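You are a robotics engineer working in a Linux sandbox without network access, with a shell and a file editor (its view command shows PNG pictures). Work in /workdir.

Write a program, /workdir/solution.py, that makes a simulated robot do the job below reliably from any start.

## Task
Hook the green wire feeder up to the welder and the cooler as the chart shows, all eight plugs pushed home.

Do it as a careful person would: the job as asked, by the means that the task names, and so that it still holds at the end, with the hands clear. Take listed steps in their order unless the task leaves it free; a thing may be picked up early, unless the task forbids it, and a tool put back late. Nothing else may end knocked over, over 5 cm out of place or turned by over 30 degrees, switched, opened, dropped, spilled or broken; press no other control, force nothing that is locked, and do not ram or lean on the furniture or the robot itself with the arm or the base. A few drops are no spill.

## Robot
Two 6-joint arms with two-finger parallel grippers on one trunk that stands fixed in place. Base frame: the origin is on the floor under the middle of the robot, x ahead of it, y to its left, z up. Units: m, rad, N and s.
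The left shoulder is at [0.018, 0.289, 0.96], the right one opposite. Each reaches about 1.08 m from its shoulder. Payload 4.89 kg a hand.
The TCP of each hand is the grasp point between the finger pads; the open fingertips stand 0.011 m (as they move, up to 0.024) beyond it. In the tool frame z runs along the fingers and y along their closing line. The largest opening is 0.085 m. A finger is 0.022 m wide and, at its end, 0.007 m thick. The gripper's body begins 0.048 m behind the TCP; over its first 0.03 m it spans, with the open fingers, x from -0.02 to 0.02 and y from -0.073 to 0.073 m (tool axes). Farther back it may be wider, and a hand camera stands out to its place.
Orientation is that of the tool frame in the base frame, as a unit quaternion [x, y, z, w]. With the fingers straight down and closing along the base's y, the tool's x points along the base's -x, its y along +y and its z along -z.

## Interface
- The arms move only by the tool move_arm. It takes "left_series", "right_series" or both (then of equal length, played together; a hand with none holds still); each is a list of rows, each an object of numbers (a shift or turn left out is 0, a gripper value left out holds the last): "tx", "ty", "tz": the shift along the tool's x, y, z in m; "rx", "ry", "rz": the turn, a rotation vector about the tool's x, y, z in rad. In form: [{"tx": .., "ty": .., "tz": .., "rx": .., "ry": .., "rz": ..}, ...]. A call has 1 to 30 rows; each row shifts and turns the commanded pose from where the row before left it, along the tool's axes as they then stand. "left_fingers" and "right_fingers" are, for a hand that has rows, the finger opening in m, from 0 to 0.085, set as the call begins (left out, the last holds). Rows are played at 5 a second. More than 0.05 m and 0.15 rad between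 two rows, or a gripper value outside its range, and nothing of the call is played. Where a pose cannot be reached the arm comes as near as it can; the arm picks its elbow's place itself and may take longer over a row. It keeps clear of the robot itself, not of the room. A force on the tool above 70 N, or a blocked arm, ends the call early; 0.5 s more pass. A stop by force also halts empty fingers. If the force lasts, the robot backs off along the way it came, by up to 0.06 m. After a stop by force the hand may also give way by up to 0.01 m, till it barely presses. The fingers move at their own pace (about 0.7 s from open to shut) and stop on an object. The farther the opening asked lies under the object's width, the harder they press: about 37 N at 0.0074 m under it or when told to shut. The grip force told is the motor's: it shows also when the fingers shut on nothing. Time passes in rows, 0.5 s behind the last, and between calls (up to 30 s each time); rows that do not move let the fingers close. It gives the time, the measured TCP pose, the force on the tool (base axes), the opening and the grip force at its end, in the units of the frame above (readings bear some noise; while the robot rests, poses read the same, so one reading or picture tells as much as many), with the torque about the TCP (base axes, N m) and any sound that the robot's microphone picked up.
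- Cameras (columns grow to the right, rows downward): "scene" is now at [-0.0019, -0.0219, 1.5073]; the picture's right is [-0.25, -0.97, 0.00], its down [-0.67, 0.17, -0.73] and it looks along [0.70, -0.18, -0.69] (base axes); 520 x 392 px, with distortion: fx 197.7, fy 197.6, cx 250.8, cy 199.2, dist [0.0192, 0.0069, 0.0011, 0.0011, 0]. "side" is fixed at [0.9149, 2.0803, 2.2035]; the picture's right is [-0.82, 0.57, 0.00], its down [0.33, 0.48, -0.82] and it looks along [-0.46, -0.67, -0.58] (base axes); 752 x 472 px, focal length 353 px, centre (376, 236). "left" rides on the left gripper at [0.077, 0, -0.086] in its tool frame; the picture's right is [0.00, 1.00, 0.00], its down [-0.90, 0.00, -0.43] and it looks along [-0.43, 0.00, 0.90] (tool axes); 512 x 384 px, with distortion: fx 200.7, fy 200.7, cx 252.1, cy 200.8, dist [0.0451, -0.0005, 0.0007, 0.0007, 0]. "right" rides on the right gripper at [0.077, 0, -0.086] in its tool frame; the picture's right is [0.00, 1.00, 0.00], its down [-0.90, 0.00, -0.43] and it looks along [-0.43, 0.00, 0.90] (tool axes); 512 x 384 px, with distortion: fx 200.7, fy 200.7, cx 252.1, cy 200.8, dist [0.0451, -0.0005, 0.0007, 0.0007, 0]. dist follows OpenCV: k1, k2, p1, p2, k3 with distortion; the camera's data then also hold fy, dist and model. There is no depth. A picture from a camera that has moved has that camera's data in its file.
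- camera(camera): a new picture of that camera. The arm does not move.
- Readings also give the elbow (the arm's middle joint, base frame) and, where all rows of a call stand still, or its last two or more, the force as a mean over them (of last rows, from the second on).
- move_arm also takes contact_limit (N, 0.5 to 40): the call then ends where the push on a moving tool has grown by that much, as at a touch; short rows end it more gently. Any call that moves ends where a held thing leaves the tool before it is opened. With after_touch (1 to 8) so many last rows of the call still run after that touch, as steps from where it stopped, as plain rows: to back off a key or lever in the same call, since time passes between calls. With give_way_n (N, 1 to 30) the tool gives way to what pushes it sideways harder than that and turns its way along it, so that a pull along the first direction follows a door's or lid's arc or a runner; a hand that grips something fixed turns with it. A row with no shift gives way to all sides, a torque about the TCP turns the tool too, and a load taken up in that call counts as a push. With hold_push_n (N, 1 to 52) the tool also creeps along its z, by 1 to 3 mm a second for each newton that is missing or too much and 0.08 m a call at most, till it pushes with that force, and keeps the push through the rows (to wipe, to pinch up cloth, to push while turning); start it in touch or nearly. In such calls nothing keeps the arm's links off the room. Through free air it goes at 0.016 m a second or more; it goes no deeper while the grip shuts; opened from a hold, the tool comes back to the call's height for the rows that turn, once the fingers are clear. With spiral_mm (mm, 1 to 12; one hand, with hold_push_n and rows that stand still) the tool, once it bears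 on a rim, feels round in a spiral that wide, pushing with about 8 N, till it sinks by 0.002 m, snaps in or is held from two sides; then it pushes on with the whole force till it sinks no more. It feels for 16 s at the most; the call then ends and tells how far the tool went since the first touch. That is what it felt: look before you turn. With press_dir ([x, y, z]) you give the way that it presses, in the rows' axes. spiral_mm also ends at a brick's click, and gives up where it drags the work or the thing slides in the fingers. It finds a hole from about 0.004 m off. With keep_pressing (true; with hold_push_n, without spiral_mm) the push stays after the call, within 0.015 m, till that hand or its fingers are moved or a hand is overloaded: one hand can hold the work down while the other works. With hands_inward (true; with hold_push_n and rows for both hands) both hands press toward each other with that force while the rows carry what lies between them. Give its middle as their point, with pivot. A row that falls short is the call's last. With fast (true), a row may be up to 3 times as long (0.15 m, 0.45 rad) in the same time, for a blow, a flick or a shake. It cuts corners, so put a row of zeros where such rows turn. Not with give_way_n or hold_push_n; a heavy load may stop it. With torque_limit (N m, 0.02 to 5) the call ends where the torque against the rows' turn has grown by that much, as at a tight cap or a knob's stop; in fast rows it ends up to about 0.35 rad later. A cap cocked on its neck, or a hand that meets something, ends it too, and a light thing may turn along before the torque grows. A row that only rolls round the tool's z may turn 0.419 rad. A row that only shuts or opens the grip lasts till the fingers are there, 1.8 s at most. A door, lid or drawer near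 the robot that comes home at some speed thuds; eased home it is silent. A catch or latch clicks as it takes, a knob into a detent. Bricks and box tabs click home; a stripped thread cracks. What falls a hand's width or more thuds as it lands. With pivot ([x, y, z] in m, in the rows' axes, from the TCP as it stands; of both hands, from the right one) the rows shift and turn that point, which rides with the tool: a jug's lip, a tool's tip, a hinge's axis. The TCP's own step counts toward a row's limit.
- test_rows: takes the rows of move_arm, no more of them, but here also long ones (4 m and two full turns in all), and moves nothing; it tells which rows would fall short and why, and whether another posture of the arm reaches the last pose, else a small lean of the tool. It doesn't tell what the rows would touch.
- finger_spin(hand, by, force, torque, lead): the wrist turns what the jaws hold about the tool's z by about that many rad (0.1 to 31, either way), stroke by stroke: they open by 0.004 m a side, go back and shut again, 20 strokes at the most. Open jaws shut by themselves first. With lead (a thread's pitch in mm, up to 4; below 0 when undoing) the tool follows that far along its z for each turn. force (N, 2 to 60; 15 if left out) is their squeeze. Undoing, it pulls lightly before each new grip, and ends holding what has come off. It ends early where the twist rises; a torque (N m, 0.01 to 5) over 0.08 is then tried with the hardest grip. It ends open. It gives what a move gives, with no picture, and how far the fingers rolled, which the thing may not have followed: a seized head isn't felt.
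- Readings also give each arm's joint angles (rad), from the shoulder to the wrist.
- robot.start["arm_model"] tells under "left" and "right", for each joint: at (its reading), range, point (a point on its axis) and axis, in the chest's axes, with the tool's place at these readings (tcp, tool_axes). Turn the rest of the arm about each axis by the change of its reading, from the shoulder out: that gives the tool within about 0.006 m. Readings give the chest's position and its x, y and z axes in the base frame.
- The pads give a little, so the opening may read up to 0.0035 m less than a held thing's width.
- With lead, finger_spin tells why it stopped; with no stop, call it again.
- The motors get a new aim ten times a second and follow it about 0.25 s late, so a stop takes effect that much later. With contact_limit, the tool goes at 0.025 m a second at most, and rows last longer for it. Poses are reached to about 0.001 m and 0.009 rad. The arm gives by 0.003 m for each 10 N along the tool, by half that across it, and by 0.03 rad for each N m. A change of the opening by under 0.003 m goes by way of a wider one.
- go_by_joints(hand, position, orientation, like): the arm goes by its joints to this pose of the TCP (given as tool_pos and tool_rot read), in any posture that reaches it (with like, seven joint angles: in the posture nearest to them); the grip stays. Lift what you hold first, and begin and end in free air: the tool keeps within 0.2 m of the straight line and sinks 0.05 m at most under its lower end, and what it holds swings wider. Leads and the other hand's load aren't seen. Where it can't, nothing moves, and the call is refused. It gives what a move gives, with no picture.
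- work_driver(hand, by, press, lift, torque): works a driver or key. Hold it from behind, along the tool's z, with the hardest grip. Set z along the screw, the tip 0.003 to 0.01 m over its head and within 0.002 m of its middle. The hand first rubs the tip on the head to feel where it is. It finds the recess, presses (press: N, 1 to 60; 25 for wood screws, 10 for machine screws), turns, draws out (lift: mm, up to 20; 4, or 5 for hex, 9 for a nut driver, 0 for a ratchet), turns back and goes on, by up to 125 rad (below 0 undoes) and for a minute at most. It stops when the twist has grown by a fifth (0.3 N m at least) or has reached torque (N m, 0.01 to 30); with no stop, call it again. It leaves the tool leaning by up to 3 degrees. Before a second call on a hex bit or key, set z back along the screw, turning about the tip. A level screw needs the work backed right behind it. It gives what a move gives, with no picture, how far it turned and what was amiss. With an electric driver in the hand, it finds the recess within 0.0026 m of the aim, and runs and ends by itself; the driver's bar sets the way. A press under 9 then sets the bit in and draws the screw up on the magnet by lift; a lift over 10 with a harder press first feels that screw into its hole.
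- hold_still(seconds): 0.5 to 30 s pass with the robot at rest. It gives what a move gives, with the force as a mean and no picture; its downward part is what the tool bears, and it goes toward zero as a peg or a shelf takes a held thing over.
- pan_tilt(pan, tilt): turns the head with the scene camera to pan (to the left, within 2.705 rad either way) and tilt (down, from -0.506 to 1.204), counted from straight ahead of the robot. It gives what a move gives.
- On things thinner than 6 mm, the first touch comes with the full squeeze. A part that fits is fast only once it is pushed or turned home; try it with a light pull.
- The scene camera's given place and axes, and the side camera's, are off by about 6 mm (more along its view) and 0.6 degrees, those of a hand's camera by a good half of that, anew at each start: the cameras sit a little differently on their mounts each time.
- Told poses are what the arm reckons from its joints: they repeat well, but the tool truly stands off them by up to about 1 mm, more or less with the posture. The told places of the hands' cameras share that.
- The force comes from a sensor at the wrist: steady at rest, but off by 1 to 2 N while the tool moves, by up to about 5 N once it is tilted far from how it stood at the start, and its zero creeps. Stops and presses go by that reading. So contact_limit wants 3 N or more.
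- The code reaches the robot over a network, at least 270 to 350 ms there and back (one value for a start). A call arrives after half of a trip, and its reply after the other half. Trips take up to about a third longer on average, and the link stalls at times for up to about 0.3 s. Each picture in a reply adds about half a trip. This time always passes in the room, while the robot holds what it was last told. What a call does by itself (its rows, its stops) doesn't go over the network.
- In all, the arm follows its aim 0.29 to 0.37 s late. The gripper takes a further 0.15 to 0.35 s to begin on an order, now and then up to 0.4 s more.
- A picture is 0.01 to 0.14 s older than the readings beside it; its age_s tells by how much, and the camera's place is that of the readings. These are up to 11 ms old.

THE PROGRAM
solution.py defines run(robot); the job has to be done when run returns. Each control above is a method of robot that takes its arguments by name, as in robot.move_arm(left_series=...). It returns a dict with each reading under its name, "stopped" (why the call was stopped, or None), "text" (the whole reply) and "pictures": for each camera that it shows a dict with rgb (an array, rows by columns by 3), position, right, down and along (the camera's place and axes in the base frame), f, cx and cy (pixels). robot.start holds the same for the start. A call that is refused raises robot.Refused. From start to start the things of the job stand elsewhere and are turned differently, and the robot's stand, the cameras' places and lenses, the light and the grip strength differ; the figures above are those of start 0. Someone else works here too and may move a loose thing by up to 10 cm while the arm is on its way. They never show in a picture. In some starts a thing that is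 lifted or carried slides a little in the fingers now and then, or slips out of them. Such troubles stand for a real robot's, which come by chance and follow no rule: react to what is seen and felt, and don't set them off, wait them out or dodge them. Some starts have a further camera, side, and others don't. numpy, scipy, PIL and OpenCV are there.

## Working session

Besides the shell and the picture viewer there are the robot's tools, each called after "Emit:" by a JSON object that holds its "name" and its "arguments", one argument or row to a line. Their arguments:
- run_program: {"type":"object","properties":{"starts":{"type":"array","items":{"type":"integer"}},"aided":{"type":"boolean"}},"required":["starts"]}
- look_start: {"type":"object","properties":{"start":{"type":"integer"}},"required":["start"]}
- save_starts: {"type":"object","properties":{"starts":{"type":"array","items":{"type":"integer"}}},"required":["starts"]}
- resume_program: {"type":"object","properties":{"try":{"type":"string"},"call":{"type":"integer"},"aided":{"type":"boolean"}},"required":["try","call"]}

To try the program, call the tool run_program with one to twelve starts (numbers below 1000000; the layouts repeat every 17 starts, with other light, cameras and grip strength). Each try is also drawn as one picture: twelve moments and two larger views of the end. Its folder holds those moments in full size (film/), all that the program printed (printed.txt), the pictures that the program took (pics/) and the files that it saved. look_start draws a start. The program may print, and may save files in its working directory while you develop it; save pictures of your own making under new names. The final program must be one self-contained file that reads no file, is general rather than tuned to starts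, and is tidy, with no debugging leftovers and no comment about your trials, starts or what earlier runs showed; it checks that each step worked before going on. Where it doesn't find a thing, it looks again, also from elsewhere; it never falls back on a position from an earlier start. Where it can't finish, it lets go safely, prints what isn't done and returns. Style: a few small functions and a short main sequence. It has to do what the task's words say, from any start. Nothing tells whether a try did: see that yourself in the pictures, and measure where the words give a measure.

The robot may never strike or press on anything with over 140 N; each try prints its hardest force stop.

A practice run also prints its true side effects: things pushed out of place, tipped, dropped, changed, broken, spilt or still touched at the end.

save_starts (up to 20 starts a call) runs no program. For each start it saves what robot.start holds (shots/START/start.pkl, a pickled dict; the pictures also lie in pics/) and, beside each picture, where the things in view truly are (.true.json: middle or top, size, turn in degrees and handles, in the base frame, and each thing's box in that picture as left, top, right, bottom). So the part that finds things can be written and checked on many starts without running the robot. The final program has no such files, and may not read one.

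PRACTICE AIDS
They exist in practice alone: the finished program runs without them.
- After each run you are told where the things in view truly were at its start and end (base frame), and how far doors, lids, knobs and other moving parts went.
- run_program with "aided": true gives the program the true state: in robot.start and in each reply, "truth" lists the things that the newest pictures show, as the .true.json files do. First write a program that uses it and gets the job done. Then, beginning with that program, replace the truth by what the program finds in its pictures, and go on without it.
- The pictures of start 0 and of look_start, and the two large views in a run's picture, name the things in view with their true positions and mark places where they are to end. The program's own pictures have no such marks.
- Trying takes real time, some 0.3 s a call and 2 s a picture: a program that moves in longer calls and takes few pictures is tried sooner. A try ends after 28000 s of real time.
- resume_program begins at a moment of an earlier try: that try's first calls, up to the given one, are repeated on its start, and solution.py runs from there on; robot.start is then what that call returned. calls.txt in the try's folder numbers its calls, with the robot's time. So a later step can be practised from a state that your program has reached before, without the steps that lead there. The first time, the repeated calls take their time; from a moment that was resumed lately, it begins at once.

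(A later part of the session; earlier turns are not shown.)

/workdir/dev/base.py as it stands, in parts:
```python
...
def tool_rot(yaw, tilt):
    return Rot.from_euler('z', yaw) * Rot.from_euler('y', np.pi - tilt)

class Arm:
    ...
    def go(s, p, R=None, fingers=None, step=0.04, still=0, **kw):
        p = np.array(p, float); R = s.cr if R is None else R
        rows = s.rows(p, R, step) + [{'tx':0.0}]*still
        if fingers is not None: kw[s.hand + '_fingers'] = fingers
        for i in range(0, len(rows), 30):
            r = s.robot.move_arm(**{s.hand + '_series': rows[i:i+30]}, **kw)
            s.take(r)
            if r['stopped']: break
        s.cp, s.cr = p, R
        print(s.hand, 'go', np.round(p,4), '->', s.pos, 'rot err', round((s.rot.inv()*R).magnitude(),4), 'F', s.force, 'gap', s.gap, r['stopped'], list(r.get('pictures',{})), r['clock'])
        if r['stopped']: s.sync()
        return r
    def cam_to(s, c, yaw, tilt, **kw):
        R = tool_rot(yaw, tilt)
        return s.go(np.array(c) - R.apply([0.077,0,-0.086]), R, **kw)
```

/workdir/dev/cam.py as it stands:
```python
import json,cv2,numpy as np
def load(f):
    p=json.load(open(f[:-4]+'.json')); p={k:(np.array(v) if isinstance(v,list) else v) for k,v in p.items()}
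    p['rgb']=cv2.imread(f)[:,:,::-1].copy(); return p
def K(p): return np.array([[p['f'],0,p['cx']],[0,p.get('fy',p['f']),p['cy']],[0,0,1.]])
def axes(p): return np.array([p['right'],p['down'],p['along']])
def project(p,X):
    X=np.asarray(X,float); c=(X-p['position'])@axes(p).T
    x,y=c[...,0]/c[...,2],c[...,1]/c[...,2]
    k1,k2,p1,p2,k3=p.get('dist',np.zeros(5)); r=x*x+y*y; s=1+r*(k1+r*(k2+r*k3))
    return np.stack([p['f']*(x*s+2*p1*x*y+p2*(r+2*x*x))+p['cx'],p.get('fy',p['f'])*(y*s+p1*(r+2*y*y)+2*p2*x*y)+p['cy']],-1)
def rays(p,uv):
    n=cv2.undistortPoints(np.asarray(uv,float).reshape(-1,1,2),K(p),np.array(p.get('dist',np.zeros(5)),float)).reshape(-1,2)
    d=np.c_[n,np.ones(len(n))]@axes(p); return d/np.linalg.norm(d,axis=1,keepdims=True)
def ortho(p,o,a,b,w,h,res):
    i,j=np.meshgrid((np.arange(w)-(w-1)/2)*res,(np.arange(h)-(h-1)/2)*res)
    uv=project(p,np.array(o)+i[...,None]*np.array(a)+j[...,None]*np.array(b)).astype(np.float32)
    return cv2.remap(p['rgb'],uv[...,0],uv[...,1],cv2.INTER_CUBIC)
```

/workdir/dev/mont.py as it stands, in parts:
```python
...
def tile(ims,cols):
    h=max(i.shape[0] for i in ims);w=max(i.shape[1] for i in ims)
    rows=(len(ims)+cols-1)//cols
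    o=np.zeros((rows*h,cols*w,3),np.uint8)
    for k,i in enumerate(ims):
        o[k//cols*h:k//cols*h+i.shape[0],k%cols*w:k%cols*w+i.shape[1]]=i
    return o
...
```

View /workdir/view/a.png

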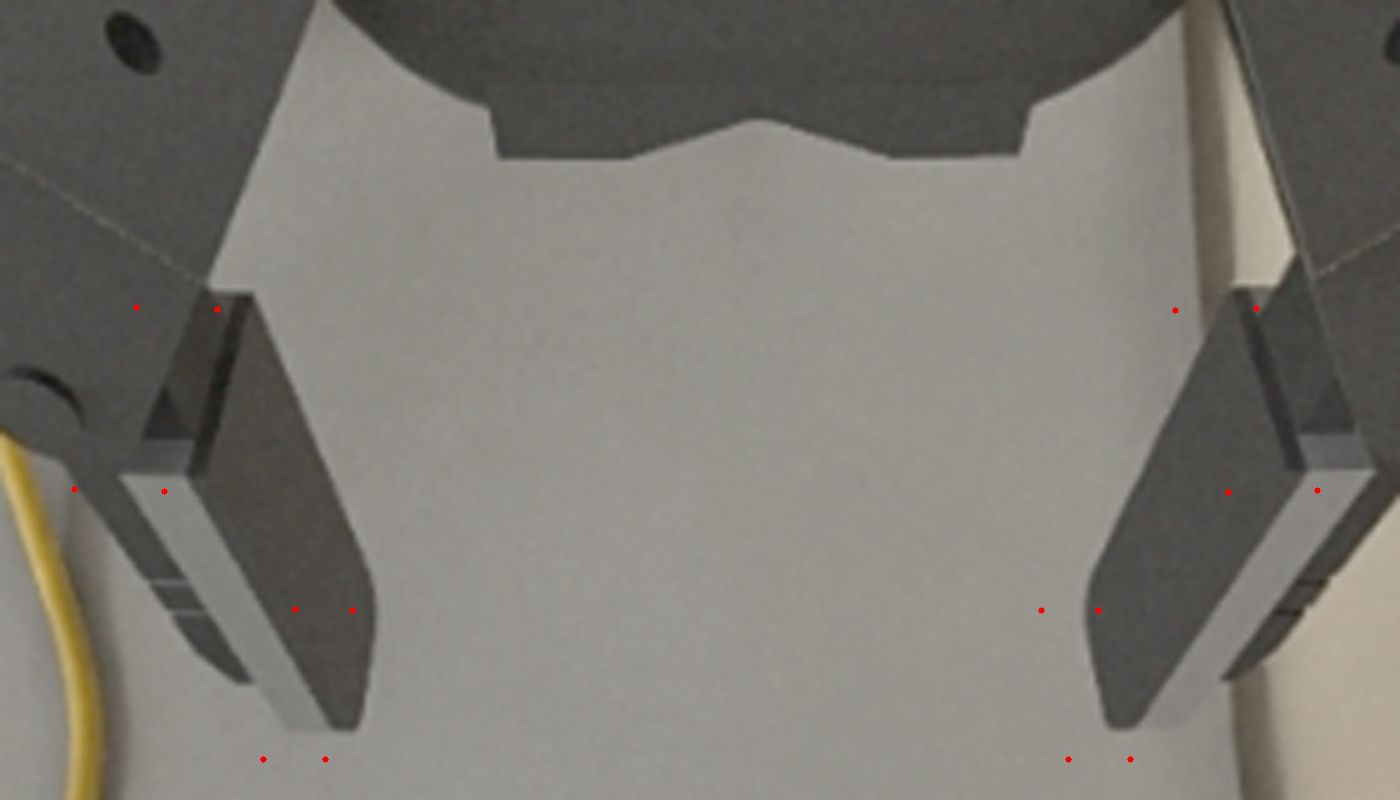

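```bash
cd /workdir; cat > dev/fitgrip.py <<'E'
import sys,glob,pickle; sys.path.insert(0,'dev')
from cam import *; from mont import tile
from scipy.spatial.transform import Rotation as Rot
from scipy.optimize import least_squares
from scipy.ndimage import map_coordinates, gaussian_filter
np.set_printoptions(precision=4,suppress=True,linewidth=200)
D=[pickle.load(open(f'runs/005_start{s}/cal_{h}_0.085.pkl','rb')) for s in range(12) for h in ('right','left')]
a=np.arctan2(0.4305,0.9026)
AX=np.array([[0,1,0],[-np.cos(a),0,-np.sin(a)],[-np.sin(a),0,np.cos(a)]]); C0=np.array([0.077,0,-0.086])
def cam(e):
    A=Rot.from_rotvec(e[3:]).apply(AX); return dict(D[0][0],position=C0+e[:3],right=A[0],down=A[1],along=A[2])
def px(x,y): return np.array([511-(x/5-.5+120),383-(y/5-.5)])
P3=[[-.011,.0426,-.0265],[.011,.0426,-.0265],[-.011,-.0426,-.0265],[.011,-.0426,-.0265],[.011,.0439,.011],[.011,-.0439,.011]]
P2=[px(252,293),px(207,474),px(1233,289),px(1290,470),px(335,730),px(1135,728)]
sig=np.array([.003]*3+[.005]*3)
e0=least_squares(lambda e:np.r_[(project(cam(e),P3)-P2).ravel()/.4,e/sig],np.zeros(6),x_scale=sig).x; print(e0,project(cam(e0),P3)-P2)
def back(x,y,ax,val):
    c=cam(e0);r=rays(c,[px(x,y)])[0];return c['position']+r*(val-c['position'][ax])/r[ax]
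# segments run with the bright side on their left in the flipped picture
S=np.array([[back(735,128,0,.0175),back(645,154,0,.0175)],[back(615,158,0,.0175),back(512,158,0,.0175)],
 [back(496,148,0,.0175),back(491,118,0,.0175)],[back(470,100,0,.03),back(420,74,0,.03)],
 [back(295,55,0,-.0195),back(218,260,0,-.0195)],[back(260,310,1,.0426),back(365,560,1,.0426)],[back(374,635,1,.0426),back(364,705,1,.0426)],
 [back(322,710,0,.011),back(198,492,0,.011)]])
pol=np.array([1,1,1,1,1,1,1,1])
print(S)
T=np.linspace(0,1,8)
def pts(S):
    S2=np.concatenate([S,S[:,::-1]*[1,-1,1]]); X=S2[:,:1]+(S2[:,1:]-S2[:,:1])*T[None,:,None]
    return X.reshape(-1,3),np.repeat(S2[:,1]-S2[:,0],len(T),0)
def proj(e,S):
    X,d=pts(S);c=cam(e);uv=project(c,X);t=project(c,X+0.01*d)-uv;t/=np.linalg.norm(t,axis=1,keepdims=True)
    return uv,np.c_[t[:,1],-t[:,0]]
G=[d[0]['rgb'].astype(np.float32).mean(2) for d in D]
def snap(g,uv,n,reach):
    s=np.arange(-reach-1,reach+1.01,.25);q=uv[:,None]+s[None,:,None]*n[:,None]
    pr=map_coordinates(g,[q[...,1],q[...,0]],order=1,mode='nearest')
    gr=gaussian_filter(pr,(0,2.5),order=(0,1))*4
    k=gr[:,4:-4].argmax(1)+4;i=np.arange(len(k));A,B,Cc=gr[i,k-1],gr[i,k],gr[i,k+1]
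    off=s[k]+.25*np.clip(.5*(A-Cc)/np.minimum(A-2*B+Cc,-1e-6),-1,1)
    return uv+off[:,None]*n,B
uv,n=proj(e0,S); print('polarity',snap(G[0],uv,n,2)[1].reshape(-1,8).mean(1))
grid=np.stack(np.meshgrid(*[np.arange(-.011,.0111,.001)]*3),-1).reshape(-1,3)
def coarse(g,S):
    X,_=pts(S);uv,n=proj(np.zeros(6),S);q=project(cam(np.zeros(6)),X[None,::2]-grid[:,None]);n=n[::2]
    b=cv2.GaussianBlur(np.log(g+10),(0,0),1.5);gx=cv2.Sobel(b,cv2.CV_32F,1,0)/8;gy=cv2.Sobel(b,cv2.CV_32F,0,1)/8
    f=lambda im:map_coordinates(im,[q[...,1],q[...,0]],order=1)
    return np.r_[grid[np.clip(f(gx)*n[:,0]+f(gy)*n[:,1],0,.15).sum(1).argmax()],0,0,0]
E=np.array([coarse(g,S) for g in G]);S0=S.copy();N=len(G)
for it,reach in enumerate([4,3,2,2]):
    M=[];
    for g,e in zip(G,E):
        uv,n=proj(e,S);q,w=snap(g,uv,n,reach);M.append((q,n,np.clip(w/8,0,1)))
    def res(v):
        E=v[:6*N].reshape(N,6);S=v[6*N:].reshape(-1,2,3)
        r=[((proj(e,S)[0]-q)*n).sum(1)*w/.15 for e,(q,n,w) in zip(E,M)]
        r=np.concatenate(r);r=np.sign(r)*np.sqrt(4*np.log1p(r*r/4))
        return np.r_[r,(E/[.0025,.0025,.0025,.0035,.0035,.0035]).ravel(),(S-S0).ravel()/.006,(S[5:7,:,1].ravel()-.0426)/.0002,(S[5,:,0]+.011)/.0004,(S[7,:,0]-.011)/.0004,(S[6,1,2]-.011)/.0005]
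    v=least_squares(res,np.r_[E.ravel(),S.ravel()],x_scale=1e-3,max_nfev=12).x
    E=v[:6*N].reshape(N,6);S=v[6*N:].reshape(-1,2,3)
    R=np.array([((proj(e,S)[0]-q)*n).sum(1) for e,(q,n,w) in zip(E,M)]);print(it,np.median(abs(R)),np.median(abs(R).reshape(N,16,8),axis=(0,2)))
print(S.reshape(-1,6));print(E*1000);print(E.mean(0)*1000,E.std(0)*1000)
pickle.dump((S,E),open('dev/grip.pkl','wb'))
E
time python3 dev/fitgrip.py
```

```text
[-0.0007  0.0036  0.0006 -0.0042  0.0162 -0.0009] [[-0.4425  1.5484]
 [-0.0261  0.3999]
 [ 0.0834  1.7603]
 [ 0.0085  0.491 ]
 [-2.3464 -2.7996]
 [ 2.8715 -2.8937]]
[[[ 0.0175  0.0018 -0.0539]
  [ 0.0175  0.0065 -0.0528]]

 [[ 0.0175  0.0081 -0.0526]
  [ 0.0175  0.0135 -0.0526]]

 [[ 0.0175  0.0143 -0.053 ]
  [ 0.0175  0.0143 -0.0544]]

 [[ 0.03    0.0127 -0.0616]
  [ 0.03    0.0145 -0.0624]]

 [[-0.0195  0.0356 -0.0388]
  [-0.0195  0.0488 -0.023 ]]

 [[-0.0101  0.0426 -0.0249]
  [-0.01    0.0426  0.0046]]

 [[-0.0041  0.0426  0.0105]
  [ 0.0057  0.0426  0.0108]]

 [[ 0.011   0.0445  0.0046]
  [ 0.011   0.0442 -0.0245]]]
polarity [31.6898 33.6652 33.5215 29.3952 31.1061 30.8699 31.0704 24.2637 33.7542 31.3189  0.7071  0.1265 -1.611  26.6498 32.9439 24.3846]
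0 0.10622946644037845 [0.0806 0.0958 0.0834 0.2145 3.512  0.1194 0.0959 0.0731 0.0794 0.0652 0.0929 0.1754 0.4854 0.0986 0.093  0.0617]
1 0.1388424215206967 [0.1142 0.1864 1.2879 0.0576 0.799  0.0992 0.0986 0.0961 0.1028 0.1525 1.3191 0.0512 0.9324 0.076  0.1135 0.0865]
2 0.6337339795608816 [1.5052 1.1857 1.3805 1.1788 0.9001 0.0978 0.5662 0.0683 1.4929 1.2509 1.2317 1.2979 0.6585 0.0764 0.5757 0.0604]
3 0.5475429526619359 [1.185  0.9758 1.1986 0.9288 1.308  0.0765 0.333  0.0928 1.1475 1.0369 1.2328 1.1565 0.8189 0.0598 0.3385 0.0759]
[[ 0.0136 -0.01   -0.0554  0.0069  0.013  -0.0443]
 [ 0.0086  0.0049 -0.0469  0.0168  0.0103 -0.0516]
 [ 0.0033  0.0174 -0.0656  0.0044  0.017  -0.0706]
 [ 0.027   0.0176 -0.0695  0.0268  0.0178 -0.0695]
 [ 0.011   0.0354 -0.0414  0.0097  0.0517 -0.0226]
 [-0.0105  0.0426 -0.0134 -0.0107  0.0428 -0.0016]
 [-0.0041  0.0426  0.0073  0.0161  0.043   0.01  ]
 [ 0.0107  0.0445 -0.0021  0.011   0.0444 -0.0133]]
[[  0.1473   2.8124   1.0476  -8.5879   3.596   -4.5715]
 [  0.314   -2.1475  -0.398   -0.0339  10.0092  -1.4987]
 [ -1.6066  -2.781   -1.0998  -7.3992   6.3168  -8.9942]
 [  2.0646  -0.2792  -1.38    -4.8122   2.0057   1.7537]
 [ -3.9414  -1.2808   2.846   -6.5565 -13.698    8.3401]
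 [ -3.1879  -0.0459   2.8122  -2.4695  -2.9277  -3.4168]
 [ -1.4581  -2.4474   6.6953  -4.258   -2.8514   2.1222]
 [  2.5638  -3.4343  -2.0058  -8.608    8.2585  -2.9331]
 [ -4.0201   0.9444   0.542   -1.6054  -5.9282  -4.8194]
 [ -1.4102  -1.2438   2.3628  -2.1688  -3.4703   2.5132]
 [  1.369    2.1318  -1.4809  -7.4812  -8.5433   5.3347]
 [ -4.4253  -1.3591   2.5003   3.237    1.3944   2.9213]
 [  0.1863  -0.3454  -5.2687  -0.1275   2.6884  -5.5535]
 [ -3.3468  -0.8294   2.124    3.7786   0.7451  -1.9332]
 [ -0.6293  -0.697    5.9664   1.453   -5.1293  -1.6248]
 [ -0.9957  -0.6896   2.1406   0.0321   2.7188  -0.5245]
 [  2.1564  -0.6345   4.7921  -0.1679   5.625    9.1662]
 [  1.453    1.8989  -1.6305   1.3516  -3.4995   0.31  ]
 [ -4.4384   0.6966   4.9122  -0.0001  -6.3902 -13.6296]
 [  0.9047  -1.5237  -1.6808  -1.8905  -7.0549  -5.9738]
 [  1.1676   1.1702  -0.3747 -10.377    4.3491  -0.1282]
 [ -1.464   -0.5801   0.1652  -3.2958   7.1537  -4.5916]
 [  0.1043  -0.8991   1.6116  -0.1348   4.3316  -4.1451]
 [ -1.0483  -0.0536   3.7918  -2.2623   0.3744  -1.7743]]
[-0.8142 -0.4841  1.208  -2.5993  0.0031 -1.4021] [2.1368 1.501  2.8188 3.8191 5.8334 5.022 ]
real	0m34.409s
user	0m43.246s
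sys	0m0.515s
```

```bash
cd /workdir; python3 - <<'E'
s=open('dev/fitgrip.py').read()
s=s.replace("back(295,55,0,-.0195),back(218,260,0,-.0195)","back(290,66,0,.0195),back(222,250,0,.0195)")
s=s.replace("P3=[[-.011,.0426,-.0265],[.011,.0426,-.0265],[-.011,-.0426,-.0265],[.011,-.0426,-.0265],[.011,.0439,.011],[.011,-.0439,.011]]","P3=[[-.011,.0426,-.0265],[.011,.0426,-.0265],[-.011,-.0426,-.0265],[.011,-.0426,-.0265],[.011,.0439,.007],[.011,-.0439,.007]]")
s=s.replace("(S-S0).ravel()/.006,","(S-S0).ravel()/.01,((project(c0,S)-U0)*T0[:,None]).sum(2).ravel()/.3,(S[[0,1,2,4],0,0]-S[[0,1,2,4],1,0])/.0005,(S[[0,1],0,0]-S[[1,2],1,0])/.0005,(S[3,0,2]-S[3,1,2])/.002,")
s=s.replace("S0=S.copy();","S0=S.copy();c0=cam(np.zeros(6));U0=project(c0,S0);T0=U0[:,1]-U0[:,0];T0/=np.linalg.norm(T0,axis=1,keepdims=True);")
s=s.replace(",(S[6,1,2]-.011)/.0005]",",(S[6,0,2]-S[6,1,2])/.002]").replace("[4,3,2,2]","[5,3,2,2,2]").replace("max_nfev=12","max_nfev=25")
open('dev/fitgrip.py','w').write(s)
E
time python3 dev/fitgrip.py | tail -42
```

```text
 [[ 0.011   0.0439  0.0034]
  [ 0.011   0.044  -0.0249]]]
polarity [31.6892 33.6653 33.5214 29.3953 31.2523 30.8777 31.0703 24.2204 33.8827 30.2639  0.7395 -0.0661  3.3976 26.463  32.9428 24.3927]
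0 0.08836983048742342 [0.0665 0.0916 0.076  0.1857 0.1584 0.1055 0.0994 0.0624 0.0728 0.0784 0.0923 0.1409 0.0926 0.08   0.0941 0.065 ]
1 0.10299933301466124 [0.0747 0.0859 1.5199 0.1061 0.2454 0.0867 0.0906 0.0732 0.0856 0.0756 1.6641 0.102  0.1279 0.0864 0.0696 0.0666]
2 0.08791913025655755 [0.0746 0.0783 0.1894 0.0849 0.1728 0.1099 0.0977 0.0583 0.066  0.0702 0.1648 0.0966 0.1067 0.1035 0.0788 0.0557]
3 0.09504827177935356 [0.0686 0.0749 0.6707 0.1032 0.1408 0.1035 0.0971 0.0548 0.0696 0.0665 0.6338 0.1009 0.0879 0.0997 0.0847 0.0503]
4 0.09451346520471948 [0.0783 0.0794 0.5681 0.0854 0.1379 0.1068 0.0937 0.0608 0.0758 0.068  0.6404 0.0915 0.1069 0.1103 0.0771 0.0631]
[[ 0.0102  0.0024 -0.0509  0.0101  0.0076 -0.0494]
 [ 0.0101  0.0091 -0.0493  0.0101  0.0151 -0.0494]
 [ 0.0101  0.0142 -0.0492  0.0095  0.0162 -0.0499]
 [ 0.0083  0.0173 -0.0514  0.008   0.0199 -0.0525]
 [ 0.0163  0.0247 -0.0556  0.0164  0.0321 -0.047 ]
 [-0.0106  0.0427 -0.0251 -0.0106  0.0427  0.0041]
 [-0.0049  0.0427  0.01    0.0052  0.0427  0.01  ]
 [ 0.011   0.0442  0.0037  0.0112  0.0442 -0.0248]]
[[  0.057    3.0755   0.3527  -5.7855   2.5784  -4.2311]
 [  1.1076  -1.6115  -0.8238   2.1539   0.3528   1.7149]
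 [ -1.442   -2.5195  -1.8869  -9.349    3.6236  -5.2955]
 [  2.1709  -0.1517  -2.1772  -2.8901  -0.9201   1.5115]
 [ -4.6494  -1.7906   1.5417  -6.247   -5.9596   3.0663]
 [ -2.466   -0.0313   2.2253  -0.539  -12.8053  -4.6419]
 [ -1.5212  -3.4043   6.0438  -7.3197  -3.8536  -5.3435]
 [  2.7936  -2.5951  -2.6656  -5.012    4.3121   2.4394]
 [ -4.8391   0.7529  -1.0209  -2.1447   2.9501  -6.2039]
 [ -1.5251  -1.5113   1.4245  -3.0481  -2.8263   0.6569]
 [  0.971    1.9267  -2.5898  -6.6983  -5.4659   3.0071]
 [ -4.521   -1.7445   1.6834   2.9978   1.69    -0.594 ]
 [  0.0008  -0.1813  -5.9354   2.5289   2.9035  -6.0886]
 [ -3.4014  -0.7681   0.9518   1.1588   0.8969   0.8403]
 [ -1.437   -0.5878   5.3087   5.7264   3.6132  -3.6216]
 [ -0.7029  -1.1348   1.4548  -1.4675  -1.7221  -3.7886]
 [  2.2019  -1.8942   4.4212  -1.8361   2.1688  -1.7237]
 [  0.6426   1.7371  -3.0241   2.6168   4.8548  -2.0819]
 [ -4.9011   2.0643   4.1825   1.9239  -1.8337  -1.4756]
 [  0.2781  -1.3797  -2.9777  -3.0713  -0.9976  -3.7617]
 [  1.5964   1.2473  -1.0122  -5.8128  -2.0703  -2.8538]
 [ -1.4911  -0.4225  -0.852   -1.8779   6.697   -4.1529]
 [  0.2932  -0.9263   0.7033  -1.8244   1.2611  -3.2215]
 [ -0.8443  -0.4729   3.0778  -3.1322  -2.9491  -5.3934]]
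[-0.9012 -0.5135  0.3502 -2.0395 -0.1459 -2.1349] [2.2595 1.5953 2.9079 3.7432 4.1828 2.9531]
real	1m17.051s
user	1m40.767s
sys	0m0.540s
```

```bash
cd /workdir; python3 - <<'E'
import sys,glob,pickle; sys.path.insert(0,'dev')
from cam import *; from base import tool_rot
from scipy.spatial.transform import Rotation as Rot
np.set_printoptions(precision=2,suppress=True,linewidth=200)
a=np.arctan2(0.4305,0.9026)
AX=np.array([[0,1,0],[-np.cos(a),0,-np.sin(a)],[-np.sin(a),0,np.cos(a)]]); C0=np.array([0.077,0,-0.086])
A=[];B=[];RA=[];RB=[]
R0=tool_rot(0,np.radians(-15))
for s in range(2,12):
  for h,y in (('left',.32),('right',-.62)):
        p,pos,q,gap=pickle.load(open(f'runs/005_start{s}/cal_{h}_0.05.pkl','rb'))
        R=Rot.from_matrix(axes(p).T@AX)
        A.append(pos-[.7,y,.86]);B.append(p['position']-R.apply(C0)-[.7,y,.86])
        RA.append((R0.inv()*Rot.from_quat(q)).as_rotvec());RB.append((R0.inv()*R).as_rotvec())
A,B,RA,RB=[np.array(x)*1000 for x in (A,B,RA,RB)]
for x in (A,B,A-B,RA,RB,RA-RB): print(x.mean(0),x.std(0))
E
```

```text
[-0.17 -0.02  0.01] [0.29 0.34 0.22]
[ 0.   -0.02 -0.03] [0.41 0.45 0.57]
[-0.17 -0.    0.04] [0.36 0.34 0.49]
[ 0.81 -0.86  1.52] [2.33 1.61 1.55]
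[ 0.47 -0.95  1.01] [2.21 1.99 1.29]
[0.34 0.1  0.51] [1.09 1.06 0.99]
```

```bash
cd /workdir; sed -i 's/^        print(s.hand/        if r["stopped"]: print(s.hand/' dev/base.py; cat dev/base.py > solution.py; cat >> solution.py <<'E'
def run(robot):
    L, R = Arm(robot,'left'), Arm(robot,'right')
    d = np.radians
    out={}
    def v(A,name,*a,**k):
        A.cam_to(*a,still=1,**k); r=robot.camera(camera=A.hand); out[A.hand,name]=r['pictures'][A.hand]; out['truth',A.hand,name]=r['truth']
    for A,y0,ys,park in ((L,0.08,(0.2,0.1,0.0,-0.1),0.35),(R,-0.33,(-0.5,-0.4,-0.3,-0.2,-0.1),-0.4)):
        v(A,'survey',[0.58,y0,1.02],0,d(30))
        v(A,'cal',[0.60,y0,0.96],0,d(-20))
        for i,y in enumerate(ys):
            v(A,y,[0.70,y,1.02] if i%2==0 else [0.73,y,0.97],0,d(8))
        A.go([0.45,park,1.15],tool_rot(0,0))
    pickle.dump(out,open('views.pkl','wb'))
E
```

```text
(no output)
```

Emit:
{"name": "run_program", "arguments": {
  "starts": [1,4,8,9,14,15],
  "aided": true
}}

```text
start 1: the program ran to its end; ended at 44 s after 28 calls; force stops 0; side effects: none; picture: runs/006_start1/film.png
truly, at the start (base frame, m): black power lead middle [0.677, -0.288, 0.747]; black plug middle [0.776, -0.247, 0.752], turned -102.0 degrees; black plug middle [0.752, -0.365, 0.752], turned -101.0 degrees; yellow control lead middle [0.613, -0.285, 0.74]; yellow plug middle [0.735, -0.154, 0.749], turned -89.0 degrees; yellow plug middle [0.741, -0.41, 0.749], turned -89.0 degrees; blue hose middle [0.661, -0.029, 0.745]; blue plug middle [0.75, 0.03, 0.748], turned -91.0 degrees; blue plug middle [0.749, -0.09, 0.748], turned -91.0 degrees; red hose middle [0.698, 0.056, 0.748]; red plug middle [0.797, 0.214, 0.748], turned -73.0 degrees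; red plug middle [0.844, -0.046, 0.748], turned -80.0 degrees
truly, at the end (base frame, m): black power lead middle [0.677, -0.288, 0.747]; black plug middle [0.776, -0.247, 0.752], turned -102.0 degrees; black plug middle [0.752, -0.365, 0.752], turned -101.0 degrees; yellow control lead middle [0.613, -0.285, 0.74]; yellow plug middle [0.735, -0.154, 0.749], turned -89.0 degrees; yellow plug middle [0.741, -0.41, 0.749], turned -89.0 degrees; blue hose middle [0.661, -0.029, 0.745]; blue plug middle [0.75, 0.03, 0.748], turned -91.0 degrees; blue plug middle [0.749, -0.09, 0.748], turned -91.0 degrees; red hose middle [0.698, 0.056, 0.748]; red plug middle [0.797, 0.214, 0.748], turned -73.0 degrees; red plug middle [0.844, -0.046, 0.748], turned -80.0 degrees

start 4: the program ran to its end; ended at 45 s after 28 calls; force stops 0; side effects: none; picture: runs/006_start4/film.png
truly, at the start (base frame, m): black power lead middle [0.702, -0.453, 0.747]; black plug middle [0.781, -0.38, 0.752], turned -82.0 degrees; black plug middle [0.799, -0.499, 0.752], turned -81.0 degrees; yellow control lead middle [0.619, -0.457, 0.742]; yellow plug middle [0.727, -0.313, 0.749], turned -83.0 degrees; yellow plug middle [0.76, -0.569, 0.749], turned -83.0 degrees; blue hose middle [0.725, -0.038, 0.745]; blue plug middle [0.831, -0.029, 0.748], turned -119.0 degrees; blue plug middle [0.773, -0.134, 0.748], turned -119.0 degrees; red hose middle [0.677, -0.084, 0.745]; red plug middle [0.81, 0.034, 0.748], turned -93.0 degrees; red plug middle [0.796, -0.216, 0.748], turned -93.0 degrees
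truly, at the end (base frame, m): black power lead middle [0.702, -0.453, 0.747]; black plug middle [0.781, -0.38, 0.752], turned -82.0 degrees; black plug middle [0.799, -0.499, 0.752], turned -81.0 degrees; yellow control lead middle [0.619, -0.457, 0.742]; yellow plug middle [0.727, -0.313, 0.749], turned -83.0 degrees; yellow plug middle [0.76, -0.569, 0.749], turned -83.0 degrees; blue hose middle [0.725, -0.038, 0.745]; blue plug middle [0.831, -0.029, 0.748], turned -119.0 degrees; blue plug middle [0.773, -0.134, 0.748], turned -119.0 degrees; red hose middle [0.677, -0.084, 0.745]; red plug middle [0.81, 0.034, 0.748], turned -93.0 degrees; red plug middle [0.796, -0.216, 0.748], turned -93.0 degrees

start 8: the program ran to its end; ended at 44 s after 28 calls; force stops 0; side effects: none; picture: runs/006_start8/film.png
truly, at the start (base frame, m): black power lead middle [0.716, -0.425, 0.747]; black plug middle [0.754, -0.325, 0.752], turned -55.0 degrees; black plug middle [0.823, -0.423, 0.752], turned -55.0 degrees; yellow control lead middle [0.684, -0.347, 0.744]; yellow plug middle [0.822, -0.23, 0.749], turned -96.0 degrees; yellow plug middle [0.796, -0.489, 0.749], turned -96.0 degrees; blue hose middle [0.707, 0.049, 0.745]; blue plug middle [0.801, 0.1, 0.748], turned -96.0 degrees; blue plug middle [0.789, -0.02, 0.748], turned -96.0 degrees; red hose middle [0.651, 0.052, 0.745]; red plug middle [0.8, 0.149, 0.748], turned -102.0 degrees; red plug middle [0.75, -0.096, 0.748], turned -102.0 degrees
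truly, at the end (base frame, m): black power lead middle [0.716, -0.425, 0.747]; black plug middle [0.754, -0.325, 0.752], turned -55.0 degrees; black plug middle [0.823, -0.423, 0.752], turned -55.0 degrees; yellow control lead middle [0.684, -0.347, 0.744]; yellow plug middle [0.822, -0.23, 0.749], turned -96.0 degrees; yellow plug middle [0.796, -0.489, 0.749], turned -96.0 degrees; blue hose middle [0.707, 0.049, 0.745]; blue plug middle [0.801, 0.1, 0.748], turned -96.0 degrees; blue plug middle [0.789, -0.02, 0.748], turned -96.0 degrees; red hose middle [0.651, 0.052, 0.745]; red plug middle [0.8, 0.149, 0.748], turned -102.0 degrees; red plug middle [0.75, -0.096, 0.748], turned -102.0 degrees

start 9: the program ran to its end; ended at 46 s after 28 calls; force stops 0; side effects: none; picture: runs/006_start9/film.png
truly, at the start (base frame, m): black power lead middle [0.692, -0.471, 0.747]; black plug middle [0.775, -0.403, 0.752], turned -85.0 degrees; black plug middle [0.786, -0.523, 0.752], turned -85.0 degrees; yellow control lead middle [0.692, -0.462, 0.744]; yellow plug middle [0.807, -0.32, 0.749], turned -81.0 degrees; yellow plug middle [0.831, -0.578, 0.749], turned -88.0 degrees; blue hose middle [0.763, -0.029, 0.745]; blue plug middle [0.867, -0.006, 0.748], turned -112.0 degrees; blue plug middle [0.822, -0.118, 0.748], turned -112.0 degrees; red hose middle [0.644, -0.125, 0.745]; red plug middle [0.713, 0.038, 0.748], turned -67.0 degrees; red plug middle [0.809, -0.192, 0.748], turned -67.0 degrees
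truly, at the end (base frame, m): black power lead middle [0.692, -0.471, 0.747]; black plug middle [0.775, -0.403, 0.752], turned -85.0 degrees; black plug middle [0.786, -0.523, 0.752], turned -85.0 degrees; yellow control lead middle [0.692, -0.462, 0.744]; yellow plug middle [0.807, -0.32, 0.749], turned -81.0 degrees; yellow plug middle [0.831, -0.578, 0.749], turned -88.0 degrees; blue hose middle [0.763, -0.029, 0.745]; blue plug middle [0.867, -0.006, 0.748], turned -112.0 degrees; blue plug middle [0.822, -0.118, 0.748], turned -112.0 degrees; red hose middle [0.644, -0.125, 0.745]; red plug middle [0.713, 0.038, 0.748], turned -67.0 degrees; red plug middle [0.809, -0.192, 0.748], turned -67.0 degrees

start 14: the program ran to its end; ended at 43 s after 28 calls; force stops 0; side effects: none; picture: runs/006_start14/film.png
truly, at the start (base frame, m): black power lead middle [0.666, -0.474, 0.747]; black plug middle [0.721, -0.382, 0.752], turned -65.0 degrees; black plug middle [0.772, -0.491, 0.752], turned -65.0 degrees; yellow control lead middle [0.663, -0.444, 0.744]; yellow plug middle [0.821, -0.355, 0.749], turned -107.0 degrees; yellow plug middle [0.746, -0.604, 0.749], turned -107.0 degrees; blue hose middle [0.697, -0.166, 0.745]; blue plug middle [0.789, -0.111, 0.748], turned -93.0 degrees; blue plug middle [0.783, -0.231, 0.748], turned -93.0 degrees; red hose middle [0.642, -0.181, 0.745]; red plug middle [0.755, -0.044, 0.748], turned -84.0 degrees; red plug middle [0.781, -0.292, 0.748], turned -84.0 degrees
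truly, at the end (base frame, m): black power lead middle [0.666, -0.474, 0.747]; black plug middle [0.721, -0.382, 0.752], turned -65.0 degrees; black plug middle [0.772, -0.491, 0.752], turned -65.0 degrees; yellow control lead middle [0.663, -0.444, 0.744]; yellow plug middle [0.821, -0.355, 0.749], turned -107.0 degrees; yellow plug middle [0.746, -0.604, 0.749], turned -107.0 degrees; blue hose middle [0.697, -0.166, 0.745]; blue plug middle [0.789, -0.111, 0.748], turned -93.0 degrees; blue plug middle [0.783, -0.231, 0.748], turned -93.0 degrees; red hose middle [0.642, -0.181, 0.745]; red plug middle [0.755, -0.044, 0.748], turned -84.0 degrees; red plug middle [0.781, -0.292, 0.748], turned -84.0 degrees

start 15: the program ran to its end; ended at 44 s after 28 calls; force stops 0; side effects: none; picture: runs/006_start15/film.png
truly, at the start (base frame, m): black power lead middle [0.714, -0.336, 0.75]; black plug middle [0.8, -0.272, 0.752], turned -88.0 degrees; black plug middle [0.804, -0.394, 0.753], turned -88.0 degrees; yellow control lead middle [0.682, -0.234, 0.744]; yellow plug middle [0.794, -0.093, 0.749], turned -84.0 degrees; yellow plug middle [0.82, -0.351, 0.749], turned -85.0 degrees; blue hose middle [0.729, 0.077, 0.745]; blue plug middle [0.812, 0.144, 0.748], turned -85.0 degrees; blue plug middle [0.822, 0.024, 0.748], turned -85.0 degrees; red hose middle [0.684, 0.091, 0.745]; red plug middle [0.821, 0.204, 0.748], turned -95.0 degrees; red plug middle [0.799, -0.045, 0.748], turned -95.0 degrees
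truly, at the end (base frame, m): black power lead middle [0.714, -0.336, 0.75]; black plug middle [0.8, -0.272, 0.752], turned -88.0 degrees; black plug middle [0.804, -0.394, 0.753], turned -88.0 degrees; yellow control lead middle [0.682, -0.234, 0.744]; yellow plug middle [0.794, -0.093, 0.749], turned -84.0 degrees; yellow plug middle [0.82, -0.351, 0.749], turned -85.0 degrees; blue hose middle [0.729, 0.077, 0.745]; blue plug middle [0.812, 0.144, 0.748], turned -85.0 degrees; blue plug middle [0.822, 0.024, 0.748], turned -85.0 degrees; red hose middle [0.684, 0.091, 0.745]; red plug middle [0.821, 0.204, 0.748], turned -95.0 degrees; red plug middle [0.799, -0.045, 0.748], turned -95.0 degrees
```

```bash
cd /workdir; python3 - <<'E'
import sys,pickle; sys.path.insert(0,'dev')
from cam import *; from mont import tile
ims=[]
for s,keys in ((1,[('left','survey'),('left','cal'),('left',0.0)]),(15,[('right','survey'),('right','cal'),('right',-0.4)]),(8,[('right',-0.4),('right',-0.3),('left',0.1)])):
    o=pickle.load(open(f'runs/006_start{s}/views.pkl','rb'))
    ims+=[o[k]['rgb'][::-1,::-1,::-1] for k in keys]
cv2.imwrite('view/a.png',tile(ims,3))
print([t for t in o['truth','right',-0.4] if 'plug' not in t['name'] and 'lead' not in t['name']] if isinstance(o['truth','right',-0.4],list) else o['truth','right',-0.4].keys())
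E
```

```text
[{'name': 'blue hose', 'centre': [0.707, 0.049, 0.745], 'corners': [[0.692, 0.095, 0.744], [0.683, 0.007, 0.744], [0.753, -0.016, 0.748], [0.765, 0.103, 0.748]], 'top_z': 0.748}, {'name': 'red hose', 'centre': [0.651, 0.052, 0.745], 'corners': [[0.653, 0.163, 0.744], [0.606, -0.042, 0.744], [0.714, -0.089, 0.748], [0.764, 0.156, 0.748]], 'top_z': 0.748}, {'name': 'red inverter welder', 'centre': [1.038, -0.443, 0.851], 'size': [0.21, 0.292, 0.221], 'yaw': -98.0, 'tilt': 0, 'foot_top_z': [0.74, 0.961]}, {'name': 'green wire feeder', 'centre': [1.056, -0.155, 0.841], 'size': [0.29, 0.347, 0.201], 'yaw': -90.0, 'tilt': 0, 'foot_top_z': [0.74, 0.941]}]
```

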